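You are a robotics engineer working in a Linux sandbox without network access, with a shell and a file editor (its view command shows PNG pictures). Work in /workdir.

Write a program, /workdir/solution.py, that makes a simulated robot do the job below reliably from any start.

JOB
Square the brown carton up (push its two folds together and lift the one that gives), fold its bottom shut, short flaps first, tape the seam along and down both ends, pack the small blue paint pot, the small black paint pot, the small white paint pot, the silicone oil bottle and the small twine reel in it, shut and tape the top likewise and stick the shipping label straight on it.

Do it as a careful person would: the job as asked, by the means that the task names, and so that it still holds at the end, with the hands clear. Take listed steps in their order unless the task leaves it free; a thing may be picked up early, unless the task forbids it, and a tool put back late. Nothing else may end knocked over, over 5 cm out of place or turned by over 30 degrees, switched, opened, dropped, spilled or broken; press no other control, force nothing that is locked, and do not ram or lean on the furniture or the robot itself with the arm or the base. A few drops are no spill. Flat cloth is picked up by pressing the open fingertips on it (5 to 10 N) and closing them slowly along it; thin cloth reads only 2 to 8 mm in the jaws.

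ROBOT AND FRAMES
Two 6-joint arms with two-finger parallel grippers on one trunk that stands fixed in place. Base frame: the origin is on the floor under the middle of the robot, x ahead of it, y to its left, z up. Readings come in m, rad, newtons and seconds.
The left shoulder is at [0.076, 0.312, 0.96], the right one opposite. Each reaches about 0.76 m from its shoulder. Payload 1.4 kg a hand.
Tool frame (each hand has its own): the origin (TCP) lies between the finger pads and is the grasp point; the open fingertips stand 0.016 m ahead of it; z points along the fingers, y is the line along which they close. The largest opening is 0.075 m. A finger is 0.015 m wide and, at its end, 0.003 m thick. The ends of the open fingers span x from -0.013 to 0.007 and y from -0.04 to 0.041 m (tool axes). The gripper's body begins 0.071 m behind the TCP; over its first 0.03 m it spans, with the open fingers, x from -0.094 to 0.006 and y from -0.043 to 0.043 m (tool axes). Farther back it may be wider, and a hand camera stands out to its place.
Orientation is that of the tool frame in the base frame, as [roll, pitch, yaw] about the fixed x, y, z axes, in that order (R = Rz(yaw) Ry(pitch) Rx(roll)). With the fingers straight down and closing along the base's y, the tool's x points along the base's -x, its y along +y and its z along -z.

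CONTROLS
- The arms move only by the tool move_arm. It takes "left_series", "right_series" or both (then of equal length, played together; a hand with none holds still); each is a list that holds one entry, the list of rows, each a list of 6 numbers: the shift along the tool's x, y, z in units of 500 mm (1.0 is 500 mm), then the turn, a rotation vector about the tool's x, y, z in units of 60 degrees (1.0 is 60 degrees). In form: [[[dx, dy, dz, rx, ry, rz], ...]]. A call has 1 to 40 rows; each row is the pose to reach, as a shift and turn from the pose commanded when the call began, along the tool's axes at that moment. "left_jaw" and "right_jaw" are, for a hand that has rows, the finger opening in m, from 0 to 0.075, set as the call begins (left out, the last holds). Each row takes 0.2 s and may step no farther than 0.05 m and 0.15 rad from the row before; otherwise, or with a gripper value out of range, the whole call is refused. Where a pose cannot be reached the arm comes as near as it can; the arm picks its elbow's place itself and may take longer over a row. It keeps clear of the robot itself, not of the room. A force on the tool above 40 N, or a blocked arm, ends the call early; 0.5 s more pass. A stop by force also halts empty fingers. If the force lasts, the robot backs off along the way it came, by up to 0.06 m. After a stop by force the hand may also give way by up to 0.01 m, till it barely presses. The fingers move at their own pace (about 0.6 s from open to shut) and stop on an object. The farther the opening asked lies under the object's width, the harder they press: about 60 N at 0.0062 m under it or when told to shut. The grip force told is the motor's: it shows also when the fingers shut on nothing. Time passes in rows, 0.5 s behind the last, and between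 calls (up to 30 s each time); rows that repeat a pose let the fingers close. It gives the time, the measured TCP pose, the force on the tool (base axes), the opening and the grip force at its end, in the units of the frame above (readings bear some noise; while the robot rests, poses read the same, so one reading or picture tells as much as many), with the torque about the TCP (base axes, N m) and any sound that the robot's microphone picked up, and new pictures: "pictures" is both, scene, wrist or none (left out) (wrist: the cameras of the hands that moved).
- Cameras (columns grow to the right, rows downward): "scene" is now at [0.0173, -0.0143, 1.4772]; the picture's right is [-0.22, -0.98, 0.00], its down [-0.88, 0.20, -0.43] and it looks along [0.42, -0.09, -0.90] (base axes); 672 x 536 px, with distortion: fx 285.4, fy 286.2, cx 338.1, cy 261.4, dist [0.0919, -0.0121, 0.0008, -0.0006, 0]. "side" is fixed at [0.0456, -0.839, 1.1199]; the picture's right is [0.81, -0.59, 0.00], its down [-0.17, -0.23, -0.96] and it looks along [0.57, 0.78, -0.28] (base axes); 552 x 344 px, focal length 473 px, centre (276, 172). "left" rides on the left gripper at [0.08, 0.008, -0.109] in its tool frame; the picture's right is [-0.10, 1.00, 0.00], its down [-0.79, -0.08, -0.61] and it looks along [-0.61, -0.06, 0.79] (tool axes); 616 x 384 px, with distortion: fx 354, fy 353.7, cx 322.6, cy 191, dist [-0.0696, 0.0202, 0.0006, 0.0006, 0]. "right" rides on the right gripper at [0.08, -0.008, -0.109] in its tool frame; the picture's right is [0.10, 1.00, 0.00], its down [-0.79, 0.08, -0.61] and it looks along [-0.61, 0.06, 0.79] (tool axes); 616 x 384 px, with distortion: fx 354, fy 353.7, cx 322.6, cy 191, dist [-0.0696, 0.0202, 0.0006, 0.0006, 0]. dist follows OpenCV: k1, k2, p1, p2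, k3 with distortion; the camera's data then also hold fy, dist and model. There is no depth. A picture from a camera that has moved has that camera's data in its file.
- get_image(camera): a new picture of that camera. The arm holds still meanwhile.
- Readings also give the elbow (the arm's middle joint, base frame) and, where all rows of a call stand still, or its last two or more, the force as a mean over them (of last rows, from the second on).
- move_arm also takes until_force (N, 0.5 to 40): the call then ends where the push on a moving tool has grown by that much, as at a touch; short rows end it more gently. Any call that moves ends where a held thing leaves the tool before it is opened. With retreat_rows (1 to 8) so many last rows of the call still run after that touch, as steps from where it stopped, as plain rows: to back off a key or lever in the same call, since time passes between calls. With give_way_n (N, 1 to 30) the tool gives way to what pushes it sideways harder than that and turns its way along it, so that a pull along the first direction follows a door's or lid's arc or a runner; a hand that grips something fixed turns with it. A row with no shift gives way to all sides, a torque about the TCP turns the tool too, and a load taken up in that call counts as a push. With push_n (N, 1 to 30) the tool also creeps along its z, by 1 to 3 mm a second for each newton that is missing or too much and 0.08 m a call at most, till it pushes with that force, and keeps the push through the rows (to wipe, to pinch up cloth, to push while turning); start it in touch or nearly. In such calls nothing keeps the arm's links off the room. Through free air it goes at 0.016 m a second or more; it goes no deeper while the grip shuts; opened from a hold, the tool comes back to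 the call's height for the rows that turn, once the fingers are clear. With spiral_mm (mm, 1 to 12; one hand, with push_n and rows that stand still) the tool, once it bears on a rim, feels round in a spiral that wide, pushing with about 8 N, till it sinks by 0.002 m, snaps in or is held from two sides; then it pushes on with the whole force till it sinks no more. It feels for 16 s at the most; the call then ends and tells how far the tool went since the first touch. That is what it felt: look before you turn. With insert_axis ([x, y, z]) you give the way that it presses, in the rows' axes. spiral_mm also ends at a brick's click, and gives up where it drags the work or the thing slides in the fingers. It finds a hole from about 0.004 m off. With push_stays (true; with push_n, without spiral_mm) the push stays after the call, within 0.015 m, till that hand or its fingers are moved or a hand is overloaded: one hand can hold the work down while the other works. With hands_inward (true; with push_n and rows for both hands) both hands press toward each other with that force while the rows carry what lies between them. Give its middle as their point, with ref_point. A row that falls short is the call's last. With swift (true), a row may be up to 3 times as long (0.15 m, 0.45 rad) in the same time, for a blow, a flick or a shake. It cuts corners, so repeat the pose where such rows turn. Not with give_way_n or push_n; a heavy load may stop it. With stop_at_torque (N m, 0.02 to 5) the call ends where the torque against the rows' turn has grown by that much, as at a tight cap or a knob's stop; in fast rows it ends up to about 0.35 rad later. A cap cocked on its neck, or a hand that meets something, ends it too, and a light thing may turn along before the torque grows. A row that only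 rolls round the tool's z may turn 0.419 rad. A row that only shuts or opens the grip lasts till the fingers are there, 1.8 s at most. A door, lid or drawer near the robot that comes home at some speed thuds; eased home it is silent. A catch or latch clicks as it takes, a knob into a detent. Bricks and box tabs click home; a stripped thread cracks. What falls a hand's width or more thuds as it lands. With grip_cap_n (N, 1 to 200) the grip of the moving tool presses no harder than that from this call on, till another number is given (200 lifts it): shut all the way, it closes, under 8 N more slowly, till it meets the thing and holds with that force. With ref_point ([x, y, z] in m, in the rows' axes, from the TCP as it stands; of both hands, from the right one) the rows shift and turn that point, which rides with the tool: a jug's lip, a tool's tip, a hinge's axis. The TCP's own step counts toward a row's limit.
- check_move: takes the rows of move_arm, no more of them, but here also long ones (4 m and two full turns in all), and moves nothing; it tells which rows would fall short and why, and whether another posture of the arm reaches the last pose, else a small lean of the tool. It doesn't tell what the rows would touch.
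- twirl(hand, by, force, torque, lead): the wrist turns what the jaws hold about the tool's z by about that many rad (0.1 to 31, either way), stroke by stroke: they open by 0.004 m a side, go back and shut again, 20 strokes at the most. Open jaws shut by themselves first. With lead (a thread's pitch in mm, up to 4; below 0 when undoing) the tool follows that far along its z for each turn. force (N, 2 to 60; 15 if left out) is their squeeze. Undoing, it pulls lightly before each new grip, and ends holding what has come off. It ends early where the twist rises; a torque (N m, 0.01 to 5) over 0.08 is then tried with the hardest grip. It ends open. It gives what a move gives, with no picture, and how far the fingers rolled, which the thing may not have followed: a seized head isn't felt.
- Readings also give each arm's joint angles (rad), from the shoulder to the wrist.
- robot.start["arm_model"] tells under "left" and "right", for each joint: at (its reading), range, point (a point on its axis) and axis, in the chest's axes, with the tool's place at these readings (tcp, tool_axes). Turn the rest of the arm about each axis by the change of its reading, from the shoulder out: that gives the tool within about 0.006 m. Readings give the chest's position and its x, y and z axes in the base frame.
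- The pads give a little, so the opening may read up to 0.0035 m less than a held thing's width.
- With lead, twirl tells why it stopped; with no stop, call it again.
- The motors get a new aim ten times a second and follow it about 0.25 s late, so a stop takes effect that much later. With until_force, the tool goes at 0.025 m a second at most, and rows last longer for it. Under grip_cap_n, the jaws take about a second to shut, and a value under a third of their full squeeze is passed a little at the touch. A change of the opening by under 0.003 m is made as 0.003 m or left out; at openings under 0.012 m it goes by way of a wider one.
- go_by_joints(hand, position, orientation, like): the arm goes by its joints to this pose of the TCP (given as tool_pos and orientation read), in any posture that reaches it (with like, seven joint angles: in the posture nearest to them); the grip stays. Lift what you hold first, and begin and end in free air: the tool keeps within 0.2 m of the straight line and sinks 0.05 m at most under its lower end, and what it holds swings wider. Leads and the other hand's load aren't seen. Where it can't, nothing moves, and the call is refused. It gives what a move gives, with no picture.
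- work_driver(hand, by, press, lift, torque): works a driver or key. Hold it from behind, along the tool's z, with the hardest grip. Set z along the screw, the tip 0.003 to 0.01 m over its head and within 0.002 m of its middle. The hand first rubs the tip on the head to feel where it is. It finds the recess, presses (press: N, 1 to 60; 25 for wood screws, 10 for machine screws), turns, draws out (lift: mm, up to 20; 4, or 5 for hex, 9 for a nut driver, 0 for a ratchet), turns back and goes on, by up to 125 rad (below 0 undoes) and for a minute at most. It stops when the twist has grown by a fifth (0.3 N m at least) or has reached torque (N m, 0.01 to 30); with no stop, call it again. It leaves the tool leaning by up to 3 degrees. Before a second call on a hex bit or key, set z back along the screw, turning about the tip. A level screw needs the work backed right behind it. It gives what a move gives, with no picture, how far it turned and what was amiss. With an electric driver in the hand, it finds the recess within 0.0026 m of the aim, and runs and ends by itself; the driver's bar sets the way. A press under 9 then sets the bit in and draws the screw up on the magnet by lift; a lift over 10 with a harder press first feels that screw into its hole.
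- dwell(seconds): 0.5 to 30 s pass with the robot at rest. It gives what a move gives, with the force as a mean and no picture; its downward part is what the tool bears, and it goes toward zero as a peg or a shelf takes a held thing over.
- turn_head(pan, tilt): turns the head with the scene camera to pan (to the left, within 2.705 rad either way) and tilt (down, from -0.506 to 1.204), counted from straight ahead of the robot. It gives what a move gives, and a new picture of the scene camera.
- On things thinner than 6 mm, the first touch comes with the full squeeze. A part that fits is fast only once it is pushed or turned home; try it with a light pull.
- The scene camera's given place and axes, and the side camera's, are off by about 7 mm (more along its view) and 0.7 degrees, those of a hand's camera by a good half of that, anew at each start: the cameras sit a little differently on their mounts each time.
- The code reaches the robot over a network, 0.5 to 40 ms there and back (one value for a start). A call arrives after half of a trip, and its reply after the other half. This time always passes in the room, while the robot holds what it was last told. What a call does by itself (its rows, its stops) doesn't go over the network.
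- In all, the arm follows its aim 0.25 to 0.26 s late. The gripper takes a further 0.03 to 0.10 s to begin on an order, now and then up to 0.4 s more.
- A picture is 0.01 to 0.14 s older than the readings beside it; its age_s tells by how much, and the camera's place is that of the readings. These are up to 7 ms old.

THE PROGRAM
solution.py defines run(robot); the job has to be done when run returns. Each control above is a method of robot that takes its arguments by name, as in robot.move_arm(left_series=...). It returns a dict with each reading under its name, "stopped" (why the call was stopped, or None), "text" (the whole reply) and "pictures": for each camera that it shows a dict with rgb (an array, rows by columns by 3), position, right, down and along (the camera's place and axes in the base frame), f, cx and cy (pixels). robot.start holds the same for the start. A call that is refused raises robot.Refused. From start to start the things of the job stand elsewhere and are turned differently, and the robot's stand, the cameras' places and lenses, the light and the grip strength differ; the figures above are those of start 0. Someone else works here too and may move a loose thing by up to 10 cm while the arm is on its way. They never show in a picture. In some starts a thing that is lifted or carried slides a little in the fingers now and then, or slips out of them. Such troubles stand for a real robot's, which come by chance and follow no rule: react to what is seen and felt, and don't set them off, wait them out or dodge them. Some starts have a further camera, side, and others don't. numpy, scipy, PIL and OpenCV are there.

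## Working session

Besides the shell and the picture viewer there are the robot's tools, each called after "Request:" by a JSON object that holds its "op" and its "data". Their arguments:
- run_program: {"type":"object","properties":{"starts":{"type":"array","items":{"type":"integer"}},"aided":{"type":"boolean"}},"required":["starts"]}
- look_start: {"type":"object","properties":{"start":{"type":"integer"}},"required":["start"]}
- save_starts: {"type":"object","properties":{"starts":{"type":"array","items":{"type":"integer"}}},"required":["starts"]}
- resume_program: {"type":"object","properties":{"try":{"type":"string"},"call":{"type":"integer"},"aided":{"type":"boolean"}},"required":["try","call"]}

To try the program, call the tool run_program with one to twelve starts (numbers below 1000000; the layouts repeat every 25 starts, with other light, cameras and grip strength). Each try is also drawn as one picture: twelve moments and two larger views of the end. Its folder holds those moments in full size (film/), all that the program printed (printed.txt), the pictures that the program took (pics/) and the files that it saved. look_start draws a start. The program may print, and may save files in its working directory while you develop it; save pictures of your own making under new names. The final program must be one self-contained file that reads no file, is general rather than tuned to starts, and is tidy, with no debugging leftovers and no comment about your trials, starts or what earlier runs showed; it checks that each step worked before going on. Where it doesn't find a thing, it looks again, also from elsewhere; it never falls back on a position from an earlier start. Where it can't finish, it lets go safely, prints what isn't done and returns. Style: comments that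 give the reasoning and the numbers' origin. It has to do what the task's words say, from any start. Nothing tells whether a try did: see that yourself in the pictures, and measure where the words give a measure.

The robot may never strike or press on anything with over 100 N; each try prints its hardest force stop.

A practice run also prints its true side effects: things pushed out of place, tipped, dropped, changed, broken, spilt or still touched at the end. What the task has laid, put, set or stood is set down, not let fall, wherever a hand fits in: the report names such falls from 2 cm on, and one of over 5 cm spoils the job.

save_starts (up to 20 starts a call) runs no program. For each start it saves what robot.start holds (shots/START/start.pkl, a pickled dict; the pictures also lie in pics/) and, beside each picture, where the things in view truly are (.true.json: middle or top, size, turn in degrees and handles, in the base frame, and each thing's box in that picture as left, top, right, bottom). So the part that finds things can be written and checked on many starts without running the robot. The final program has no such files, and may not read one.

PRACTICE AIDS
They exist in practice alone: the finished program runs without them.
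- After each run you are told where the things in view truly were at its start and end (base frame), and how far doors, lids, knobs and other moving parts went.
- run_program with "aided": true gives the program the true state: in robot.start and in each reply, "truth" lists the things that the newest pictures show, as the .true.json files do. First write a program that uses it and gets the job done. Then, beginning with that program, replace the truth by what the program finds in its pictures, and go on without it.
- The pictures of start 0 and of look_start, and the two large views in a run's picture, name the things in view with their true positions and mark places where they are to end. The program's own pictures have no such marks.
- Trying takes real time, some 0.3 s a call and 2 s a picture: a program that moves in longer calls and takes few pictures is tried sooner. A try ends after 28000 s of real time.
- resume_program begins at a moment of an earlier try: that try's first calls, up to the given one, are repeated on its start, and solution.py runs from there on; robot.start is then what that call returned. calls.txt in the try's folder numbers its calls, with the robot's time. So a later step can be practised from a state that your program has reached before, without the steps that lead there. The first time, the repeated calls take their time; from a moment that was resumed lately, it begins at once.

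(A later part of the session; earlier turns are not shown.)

```bash
cd /workdir && wc -l src/*.py && cat src/p1_arm.py
```

```text
   109 src/dev.py
   563 src/p1_arm.py
   235 src/p2_picture.py
   271 src/p3_things.py
   387 src/p4_bench.py
   951 src/p5_job.py
  2516 total
"""Square up a flat carton, shut and tape its bottom, pack it, shut and tape its top and label it.

The file has four parts: geometry, the arms, the cameras, and the job.
Lengths are in m and forces in N; joint angles are in rad, all other angles in degrees.
"""
import itertools
import re

import cv2
import numpy as np
from scipy.ndimage import map_coordinates
from scipy.optimize import least_squares
from scipy.sparse.csgraph import dijkstra
from scipy.spatial.distance import cdist
from scipy.spatial.transform import Rotation


class Trouble(Exception):
    """A step did not come off."""


# ---------------------------------------------------------------------------------------------
# Geometry
# ---------------------------------------------------------------------------------------------

ZERO = np.zeros(3)
UP = np.array([0.0, 0.0, 1.0])
CORNERS = np.array(list(itertools.product((-1.0, 1.0), repeat=3)))
TABLE = 0.74  # height of the bench


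def unit(v):
    return np.asarray(v, float) / np.linalg.norm(v)


def turn(axis, degrees):
    c, s = np.cos(np.radians(degrees)), np.sin(np.radians(degrees))
    i, j = (axis + 1) % 3, (axis + 2) % 3
    R = np.eye(3)
    R[i, i], R[i, j], R[j, i], R[j, j] = c, -s, s, c
    return R


def Rx(degrees):
    return turn(0, degrees)


def Ry(degrees):
    return turn(1, degrees)


def Rz(degrees):
    return turn(2, degrees)


def axes(z, x):
    """The rotation with this z axis whose x axis comes nearest to x."""
    z = unit(z)
    y = unit(np.cross(z, x))
    return np.c_[np.cross(y, z), y, z]


def frame(origin=ZERO, R=None):
    M = np.eye(4)
    M[:3, 3] = origin
    if R is not None:
        M[:3, :3] = R
    return M


def on_table(x, y, yaw=0.0):
    return frame([x, y, TABLE], Rz(yaw))


def inv(M):
    return frame(-M[:3, :3].T @ M[:3, 3], M[:3, :3].T)


def app(M, points):
    """Points given in the frame M, in the frame that M is given in."""
    return np.asarray(points, float) @ M[:3, :3].T + M[:3, 3]


def moved(M, shift):
    return frame(M[:3, 3] + shift, M[:3, :3])


def twist(x):
    """The frame of a shift and a rotation vector."""
    return frame(x[:3], Rotation.from_rotvec(x[3:]).as_matrix())


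def turn_between(A, B):
    return Rotation.from_matrix(A[:3, :3].T @ B[:3, :3]).as_rotvec()


def apart(A, B):
    return np.linalg.norm(A[:3, 3] - B[:3, 3])


def blend(A, B, u):
    R = A[:3, :3] @ Rotation.from_rotvec(turn_between(A, B) * u).as_matrix()
    return frame(A[:3, 3] * (1 - u) + B[:3, 3] * u, R)


def yaw_of(M):
    return np.degrees(np.arctan2(M[1, 0], M[0, 0]))


def wrapped(degrees, period=360):
    return (degrees + period / 2) % period - period / 2


class Box:
    """A cuboid round the origin of a frame."""

    def __init__(self, M, size):
        self.frame, self.half = M, np.asarray(size, float) / 2

    def corners(self):
        return app(self.frame, CORNERS * self.half)

    def distance(self, points):
        beyond = np.abs(app(inv(self.frame), points)) - self.half
        return np.linalg.norm(beyond.clip(0), axis=-1) + beyond.max(-1).clip(None, 0)


def block(foot, x, y, height):
    """A box that stands on the origin of a frame."""
    return Box(foot @ frame(UP * height / 2), [x, y, height])


def distance(points, boxes):
    return np.min([np.ones(points.shape[:-1])] + [box.distance(points) for box in boxes], axis=0)


# ---------------------------------------------------------------------------------------------
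# The arms
# ---------------------------------------------------------------------------------------------

# Links and ranges as robot.start["arm_model"] gives them, without the joint that stays locked.
SHOULDER = np.array([0.06, 0.3, 0.96])
SHOULDER_OUT, UPPER_ARM, FOREARM, FOREARM_BEND, WRIST = 0.02, 0.264, 0.25224, 0.2402, 0.074
TOOL = np.array([0.044, 0.0, 0.166])
# The elbow's range begins 0.2 rad past the stretched arm, where the arm would lose its reach.
LOW = np.array([-2.583, -1.536, FOREARM_BEND + 0.2, -1.536, 0.035, -2.059])
HIGH = np.array([3.019, 2.059, 3.054, 1.536, 3.107, 2.059])

# Each joint is a servo spring (N m/rad) with dry friction (N m). Its gear bends too (rad/N m),
# which the motor's reading does not show.
SERVO = np.array([80.0, 80.0, 80.0, 10.0, 10.0, 10.0])
FRICTION = np.array([0.27, 0.9, 0.65, 0.07, 0.055, 0.065])
GEAR = np.array([0.001, 0.001, 0.001, 0.015, 0.015, 0.015])
GIVE = 1 / SERVO + GEAR
HAND_WEIGHT, HAND_MIDDLE = 10.0, np.array([-0.038, 0.0, -0.115])

# Places on the hand, in tool axes: the middle of the fingertips, and their camera-side corner.
TIP = np.array([-0.003, 0.0, 0.016])
HEEL = np.array([0.006, 0.0, 0.016])
# A finger is a wedge: z along it, how far its back reaches along -x, and its thickness.
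FINGER = np.array([(0.016, -0.012, 0.003), (0.008, -0.017, 0.005), (0.0, -0.022, 0.007),
                   (-0.01, -0.03, 0.01), (-0.02, -0.038, 0.012), (-0.03, -0.048, 0.015),
                   (-0.04, -0.058, 0.018), (-0.05, -0.075, 0.023), (-0.058, -0.097, 0.028),
                   (-0.071, -0.097, 0.028)])
HAND_BODY = np.array(
    [(x, y, z) for x in (-0.088, -0.057, -0.025, 0.006) for y in (-0.043, 0, 0.043)
     for z in (-0.073, -0.087)]
    + [(-0.044 + 0.03 * np.cos(a), 0.03 * np.sin(a), z) for a in np.arange(8) * np.pi / 4
       for z in (-0.105, -0.125, -0.145)]
    + [(-0.095, y, -0.108) for y in (-0.015, 0.015)])
HAND_CAMERA = np.array(
    [(x, 0, -0.112) for x in (0.01, 0.035, 0.06)]
    + [(0.086 + x, y, -0.117 + z) for x, z in ((0.017, 0), (-0.017, 0), (0, 0.017), (0, -0.017))
       for y in (-0.02, 0.02)])
# Balls (x, y, z, radius) that hold the hand, and the radii of those along the links.
HAND_BALLS = np.array([(-0.005, 0, -0.01, 0.03), (-0.04, 0, -0.07, 0.06), (-0.044, 0, -0.12, 0.045),
                       (0.03, 0, -0.112, 0.025), (0.086, 0, -0.117, 0.03)])
LINK_RADII = np.array([0.036, 0.036, 0.045, 0.035, 0.05, 0.05, 0.05, 0.05, 0.055, 0.055])
TRUNK = [Box(frame([0, 0, 0.5]), [0.316, 0.75, 0.73]), Box(frame([0, 0, 0.945]), [0.18, 0.82, 0.15]),
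         Box(frame([0, 0, 1.25]), [0.14, 0.16, 0.6])]
BENCH = Box(frame([0.72, 0, TABLE - 0.1]), [1.0, 2.0, 0.2])
# About how far the hand moves for one rad of each joint.
LEVERS = np.array([0.45, 0.4, 0.35, 0.25, 0.2, 0.12])


def aim(heading, tilt, roll=0.0):
    """Fingers that lean by tilt from straight down toward a heading; roll 0: camera underneath."""
    return Rz(heading) @ Ry(-tilt) @ np.diag([-1.0, 1.0, -1.0]) @ Rz(roll)


def touching(point, R, part=TIP):
    """The tool pose that puts this part of the hand on the point."""
    return frame(point - R @ part, R)


def finger_points(opening, side):
    return np.array([(x, side * (opening / 2 + y), z) for z, back, thick in FINGER
                     for x in np.linspace(back, HEEL[0], 2 + int(-back / 0.025))
                     for y in (0, thick)])


def hand_points(opening):
    return np.r_[finger_points(opening, 1), finger_points(opening, -1), HAND_BODY, HAND_CAMERA]


class Load:
    """What a hand carries: balls that hold it, its weight and its middle, in tool axes."""

    def __init__(self, balls=(), weight=0.0, middle=ZERO):
        self.balls, self.weight, self.middle = np.reshape(balls, (-1, 4)), weight, middle


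class Posture:
    """An arm's links for rows of joint angles; side is 1 for the right arm and -1 for the left."""

    def __init__(self, side, angles):
        q = np.atleast_2d(angles)
        out = np.c_[np.cos(q[:, 0]), side * np.sin(q[:, 0]), np.zeros(len(q))]
        across = np.c_[-out[:, 1], out[:, 0], out[:, 2]]

        def link(drop):
            return np.sin(drop)[:, None] * out + np.cos(drop)[:, None] * UP

        base = np.tile(SHOULDER * [1, -side, 1], (len(q), 1))
        shoulder = base + SHOULDER_OUT * out
        elbow = shoulder + UPPER_ARM * link(q[:, 1])
        wrist = elbow + FOREARM * link(q[:, 1] + q[:, 2] - FOREARM_BEND)
        drop = q[:, 1:4].sum(1)
        ahead, under = link(drop), link(drop + np.pi / 2)
        palm = wrist + WRIST * ahead
        hand = Rotation.from_euler('XZ', side * np.c_[q[:, 4] - np.pi / 2, q[:, 5]]).as_matrix()
        self.tools = np.tile(np.eye(4), (len(q), 1, 1))
        self.tools[:, :3, :3] = R = np.stack([under, across, ahead], 2) @ hand
        self.tools[:, :3, 3] = palm + R @ TOOL
        self.pivots = np.stack([base, shoulder, elbow, wrist, palm, palm], 1)
        self.axes = np.stack([side * UP + 0 * out, across, across, across, side * under,
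                              side * R[:, :, 2]], 1)
        self.links = np.stack(
            [palm, palm - 0.05 * under, wrist, wrist - 0.04 * under + 0.03 * ahead]
            + [elbow + (wrist - elbow) * u for u in (0, 0.25, 0.5, 0.75)]
            + [shoulder + (elbow - shoulder) * u for u in (0.33, 0.66)], 1)

    def carry(self, points):
        """Points in tool axes, in the base frame."""
        return np.atleast_2d(points) @ self.tools[:, :3, :3].transpose(0, 2, 1) + self.tools[:, None, :3, 3]

    def levers(self, part):
        """How that part of the hand moves with each joint; times a force: the joints' torques."""
        return np.cross(self.axes, self.carry(part) - self.pivots)

    def sag(self):
        return GEAR * -HAND_WEIGHT * self.levers(HAND_MIDDLE)[..., 2]


def angles_for(side, tools):
    """Joint angles for tool poses; the elbow comes out stretched where they lie too far."""
    tools = np.reshape(tools, (-1, 4, 4))
    R = tools[:, :3, :3]
    palm = tools[:, :3, 3] - R @ TOOL - SHOULDER * [1, -side, 1]
    swing = np.arctan2(palm[:, 1], palm[:, 0])
    out = np.c_[np.cos(swing), np.sin(swing), 0 * swing]
    across = np.cross(UP, out)
    drop = np.arctan2((R[:, :, 2] * out).sum(1), R[:, 2, 2]) % (2 * np.pi)
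    ahead = np.sin(drop)[:, None] * out + np.cos(drop)[:, None] * UP
    wrist = palm - SHOULDER_OUT * out - WRIST * ahead
    bend = ((wrist ** 2).sum(1) - UPPER_ARM ** 2 - FOREARM ** 2) / (2 * UPPER_ARM * FOREARM)
    bend = np.arccos(bend.clip(-1, 1))
    upper = (np.arctan2((wrist * out).sum(1), wrist[:, 2])
             - np.arctan2(FOREARM * np.sin(bend), UPPER_ARM + FOREARM * np.cos(bend)))
    hand = np.stack([np.cross(across, ahead), across, ahead], 1) @ R
    return np.c_[side * swing, upper, bend + FOREARM_BEND, drop - upper - bend - FOREARM_BEND,
                 np.pi / 2 + side * np.arctan2(-hand[:, 1, 2], hand[:, 2, 2]),
                 side * np.arctan2(-hand[:, 0, 1], hand[:, 0, 0])]


def spare(angles):
    """How far the joints stay from the ends of their ranges."""
    return np.minimum(angles - LOW, HIGH - angles).min(-1)


def find_route(start, goal, room, margin):
    """Way points in joint space along which room(angles) keeps the margin, or None.

    Near an end that has less room the margin is asked to grow only slowly. Detours come from a
    random roadmap whose edges are checked when a shortest path first uses them.
    """
    ends = np.array([start, goal])
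    at_ends = np.minimum(room(ends), margin) - 0.002
    dice = np.random.default_rng(0)

    def free(Q):
        return room(Q) >= np.minimum(margin, (at_ends + 0.15 * cdist(Q * LEVERS, ends * LEVERS)).min(1))

    def open_between(a, b):
        return free(np.linspace(a, b, 2 + int(np.linalg.norm((a - b) * LEVERS) / 0.012))).all()

    if open_between(start, goal):
        return [goal]
    for spread in (0.08, 0.14, 0.2):
        Q = start + dice.uniform(-0.2, 1.2, (300, 1)).clip(0, 1) * (goal - start)
        Q += dice.normal(size=Q.shape) * dice.uniform(0.2, 1, (300, 1)) * spread / LEVERS.clip(0.3)
        Q = Q.clip(LOW + 0.08, HIGH - 0.08)
        Q = np.r_[ends, Q[free(Q)][:120]]
        lengths, checked = cdist(Q * LEVERS, Q * LEVERS) ** 1.3, set()
        for _ in range(400):
            cost, onward = dijkstra(lengths, indices=1, return_predecessors=True)
            if np.isinf(cost[0]):
                break
            way = [0]
            while way[-1] != 1:
                way.append(onward[way[-1]])
            for i, j in zip(way, way[1:]):
                if (i, j) not in checked and not open_between(Q[i], Q[j]):
                    lengths[i, j] = lengths[j, i] = 0
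                    break
                checked.add((i, j))
            else:
                return list(Q[way[1:]])
    return None


class Arm:
    """One arm. Poses given to it and read from it are true ones, angles are the motors'."""

    def __init__(self, rig, name):
        self.rig, self.name, self.side = rig, name, 1 if name == 'right' else -1
        self.zero = np.zeros(6)  # true minus read joint angles, from the calibration
        self.load = Load()
        self.read(rig.robot.start)
        self.sent = self.reading

    def read(self, reply):
        R = Rotation.from_euler('xyz', reply[self.name + '_orientation']).as_matrix()
        self.reading = frame(reply[self.name + '_tool_pos'], R)
        self.opening, self.squeeze = reply[self.name + '_opening'], reply[self.name + '_finger_force']
        self.joints = list(reply[self.name + '_joint angles'])

    @property
    def other(self):
        return self.rig.left if self.side > 0 else self.rig.right

    @property
    def ordered(self):
        return angles_for(self.side, self.sent)[0]

    @property
    def angles(self):
        """The motors' angles, less what the servos' pull bends the gears."""
        read = angles_for(self.side, self.reading)[0]
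        return read - GEAR * SERVO * (self.ordered - read)

    @property
    def pose(self):
        return self.posture(self.angles).tools[0]

    def posture(self, angles):
        return Posture(self.side, angles + self.zero + Posture(self.side, angles + self.zero).sag())

    def solve(self, poses):
        true = angles_for(self.side, poses)
        return true - self.zero - Posture(self.side, true).sag()

    def heading(self, point):
        """The direction from the shoulder to a point."""
        return np.degrees(np.arctan2(point[1] + self.side * SHOULDER[1], point[0] - SHOULDER[0]))

    def give(self, angles, push=ZERO, part=TIP):
        """How far the joints give under the load and when the part pushes with that force."""
        at = Posture(self.side, angles)
        return GIVE * (at.levers(part)[0] @ push + at.levers(self.load.middle)[0, :, 2] * self.load.weight)

    def target(self, pose, push=ZERO, part=TIP, lag=0.0):
        """The angles to order for a pose. Out of range the part keeps its place and the hand leans."""
        q = self.solve(pose)[0]
        ahead = lag + self.give(q.clip(LOW, HIGH), push, part)
        low, high = LOW + 0.03 - ahead.clip(None, 0), HIGH - 0.03 - ahead.clip(0)
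        if ((q < low) | (q > high)).any():
            def miss(angles):
                tool = self.posture(angles).tools[0]
                return np.r_[app(tool, part) - app(pose, part), 0.02 * turn_between(pose, tool)]

            best = least_squares(miss, q.clip(low + 0.01, high - 0.01), bounds=(low, high), gtol=1e-9)
            if np.linalg.norm(best.fun) > 0.015:
                raise Trouble(f'the {self.name} hand cannot reach {pose[:3, 3].round(2)}')
            q = best.x
        return q + ahead

    def lag(self, cap, push=ZERO, part=TIP):
        """How far the joints trail the order, scaled down to what a force of cap newtons would do."""
        q = self.angles
        lag = self.ordered - q - self.give(q, push, part)
        force = np.linalg.lstsq(Posture(self.side, q).levers(TIP)[0] * GIVE[:, None], lag, rcond=None)[0]
        return lag * min(1.0, cap / (np.linalg.norm(force) + 1e-6))

    def balls(self, loaded=True):
        """Balls that hold the arm as it stands, and its load."""
        at = self.posture(self.angles)
        hand = np.r_[HAND_BALLS, self.load.balls] if loaded else HAND_BALLS
        return np.c_[np.r_[at.carry(hand[:, :3])[0], at.links[0]], np.r_[hand[:, 3], LINK_RADII]]

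    def room(self, angles, boxes, opening=0.0, balls=None, behind=0.02):
        """For each row of angles the least distance from the boxes, the balls and the trunk.

        Only the parts of the fingers count whose z lies under behind.
        """
        at, hand = Posture(self.side, angles + self.zero), hand_points(opening)
        hand = np.r_[np.c_[hand, np.zeros(len(hand))][hand[:, 2] < behind], self.load.balls]
        points = np.concatenate([at.carry(hand[:, :3]), at.links], 1)
        gaps = distance(points, boxes)
        if balls is not None:
            between = cdist(points.reshape(-1, 3), balls[:, :3]) - balls[:, 3]
            gaps = np.minimum(gaps, between.min(1).reshape(gaps.shape))
        # The last five balls lie on the upper arm and the elbow, which belong next to the trunk.
        gaps[:, :-5] = np.minimum(gaps[:, :-5], distance(points[:, :-5], TRUNK))
        return (gaps - np.r_[hand[:, 3], LINK_RADII]).min(1)

    def choose(self, options, poses_of, boxes=(), opening=0.0, behind=0.02, cost=lambda option: 0.0):
        """The option whose poses the arm takes best, and its merit less the option's cost.

        The merit is 0 with 0.12 rad to spare in the joints and 15 mm of room, and falls below that.
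        """
        options = list(options)
        q = self.solve([poses_of(option) for option in options])
        joints = spare(q).reshape(len(options), -1).min(1)
        room = self.room(q.clip(LOW, HIGH), boxes, opening, behind=behind).reshape(len(options), -1).min(1)
        merits = 1.5 * (joints - 0.12).clip(None, 0) + 12 * (room - 0.015).clip(None, 0)
        merits -= [cost(option) for option in options]
        self.chosen = joints[merits.argmax()], room[merits.argmax()]  #dev
        return options[merits.argmax()], merits.max()

    def go(self, *poses, push=ZERO, part=TIP, **options):
        """Move along straight lines through the poses."""
        last, way = self.pose, []
        for pose in poses:
            pieces = 1 + int(apart(last, pose) / 0.04)
            way += [self.target(blend(last, pose, (i + 1) / pieces), push, part) for i in range(pieces)]
            last = pose
        self.rig.play({self: way}, **options)

    def lead(self, poses, cap=8.0, push=ZERO, part=TIP, jaw=None, step=0.02):
        """Bring the hand to each pose in turn, ordering it ahead by what it trails (up to cap N)."""
        for pose in poses:
            self.rig.play({self: [self.target(pose, push, part, self.lag(cap, push, part))]}, step, jaw)

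    def travel(self, pose, boxes, jaw=None, margin=0.02):
        """Move to a pose through free air, round the boxes and the other arm."""
        if not self.load.weight and self.squeeze > 5 and self.opening > 0.001:
            self.grip(0.06)  # they have caught something by mistake
        for _ in range(4):
            if self.room(self.angles[None], boxes, self.opening)[0] < 0:
                self.go(moved(self.pose, UP * 0.03))
        opening, balls = max(self.opening, jaw or 0.0), self.other.balls()
        goal = self.target(pose)
        # Where only a narrow way is open, it is taken slowly.
        for margin, step in ((margin, 0.045), (0.005, 0.02)):
            way = find_route(self.angles.clip(LOW, HIGH), goal - self.give(goal),
                             lambda Q: self.room(Q, [BENCH, *boxes], opening, balls), margin)
            if way is not None:
                return self.rig.play({self: [q + self.give(q) for q in way]}, step, jaw)
            print('    NARROW', D.n, self.name)  #dev
        raise Trouble(f'the {self.name} arm finds no way to {pose[:3, 3].round(2)}')

    def grip(self, jaw, force=None):
        """Set the fingers and wait for them; a force caps this and all later grips."""
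        cap = {} if force is None else {'grip_cap_n': force}
        self.rig.play({self: [self.ordered] * 4}, jaw=jaw, **cap)
        return self.opening


class Rig:
    """The robot: its two arms, and the calls that move them."""

    def __init__(self, robot):
        self.robot = robot
        self.left, self.right = Arm(self, 'left'), Arm(self, 'right')
        self.arms = self.left, self.right
        self.heard = ''

    def call(self, control, **arguments):
        try:
            reply = getattr(self.robot, control)(**arguments)
        except self.robot.Refused as why:
            raise Trouble(f'{control} was refused: {why}') from why
        if 'left_tool_pos' in reply:
            for arm in self.arms:
                arm.read(reply)
        self.heard += str(reply.get('heard') or '')
        return reply

    def play(self, ways, step=0.03, jaw=None, patience=2, **options):
        """Move arms through equally many way points (angles), in rows of at most step metres."""
        rows = {arm: [arm.ordered] for arm in ways}
        for points in zip(*ways.values()):
            goals = {arm: q.clip(LOW + 0.005, HIGH - 0.005) for arm, q in zip(ways, points)}
            count = 1
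            for arm, goal in goals.items():
                tools = Posture(arm.side, np.linspace(rows[arm][-1], goal, 11)).tools
                for A, B in zip(tools, tools[1:]):
                    # A row may turn 0.15 rad; short rows turn less in proportion.
                    turned = np.linalg.norm(turn_between(A, B)) / min(0.135, 6 * step)
                    count = max(count, int(np.ceil(10 * max(apart(A, B) / step, turned))))
            for arm, goal in goals.items():
                rows[arm] += list(np.linspace(rows[arm][-1], goal, count + 1)[1:])
        idle = {arm: [arm.ordered] for arm in self.arms if arm not in ways}
        for first in range(1, len(rows[arm]), 40):
            stopped = self.send({arm: Q[first:first + 40] for arm, Q in rows.items()}, jaw, options)
            if not stopped:
                continue
            # Fingers that only brush past a flap count as having held it and lost it.
            brushed = 'left the tool' in stopped and not any(arm.load.weight for arm in ways)
            row = re.search(r'row (\d+)', stopped)
            if not row or not (brushed or 'short by' in stopped and patience):
                raise Trouble(f'a move ended early: {stopped}')
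            if brushed and idle:
                self.play(idle)
            rest = {arm: Q[first + int(row[1]) - brushed:] for arm, Q in rows.items()}
            if rest[arm]:
                self.play(rest, step, jaw, patience - (not brushed), **options)
            return

    def send(self, rows, jaw, options):
        """One call of move_arm. Returns why it ended early, or None."""
        arguments = dict(options)
        tools = {arm: [arm.sent, *Posture(arm.side, Q).tools] for arm, Q in rows.items()}
        for arm in rows:
            arguments[arm.name + '_series'] = [[
                np.r_[app(inv(arm.sent), M[:3, 3]) / 0.5, turn_between(arm.sent, M) / (np.pi / 3)].tolist()
                for M in tools[arm][1:]]]
            if jaw is not None:
                arguments[arm.name + '_jaw'] = float(jaw)
        reply = self.call('move_arm', **arguments)
        if reply['stopped']:
            # After a stop of either arm, the rows of both count from where the hands are.
            for arm in self.arms:
                arm.sent = arm.reading
            print('    STOP' if 'left the tool' not in reply['stopped'] else '    lost', D.n, [a.name for a in rows], reply['stopped'][:90] if 'left the tool' not in reply['stopped'] else '')  #dev
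            return reply['stopped']
        short = {arm: re.search(r'row (\d+).*short by ([\d.]+) m and ([\d.]+) rad', str(text))
                 for arm in rows for key, text in reply.items() if key.startswith(arm.name + ' hand')}
        short = {arm: found for arm, found in short.items() if found}
        for arm in rows:
            # A row that falls short is the call's last, for both arms.
            last = min([int(found[1]) for found in short.values()] + [len(rows[arm])])
            before, arm.sent = tools[arm][last - 1:last + 1]
            if arm in short:
                missing = max(float(short[arm][2]) / (apart(before, arm.sent) + 0.002),
                              float(short[arm][3]) / (np.linalg.norm(turn_between(before, arm.sent)) + 0.02))
                self.order_anew(arm, blend(arm.sent, before, min(1.5 * missing, 1)))
        return next((found[0] for found in short.values()), None)

    def order_anew(self, arm, tool):
        """The robot does not tell where it aims after a row fell short, so it is given a pose outright."""
        arm.sent = tool
        try:
            self.call('go_by_joints', hand=arm.name, position=tool[:3, 3].tolist(), like=arm.joints,
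                      orientation=Rotation.from_matrix(tool[:3, :3]).as_euler('xyz').tolist())
        except Trouble as why:
            print(f'The {arm.name} arm may aim some millimetres off: {why}.')

    def lead(self, pairs, cap=6.0, step=0.02):
        """Arm.lead for both hands at once, through pairs of poses (left, right)."""
        for pair in pairs:
            self.play({arm: [arm.target(pose, lag=arm.lag(cap))] for arm, pose in zip(self.arms, pair)}, step)
```

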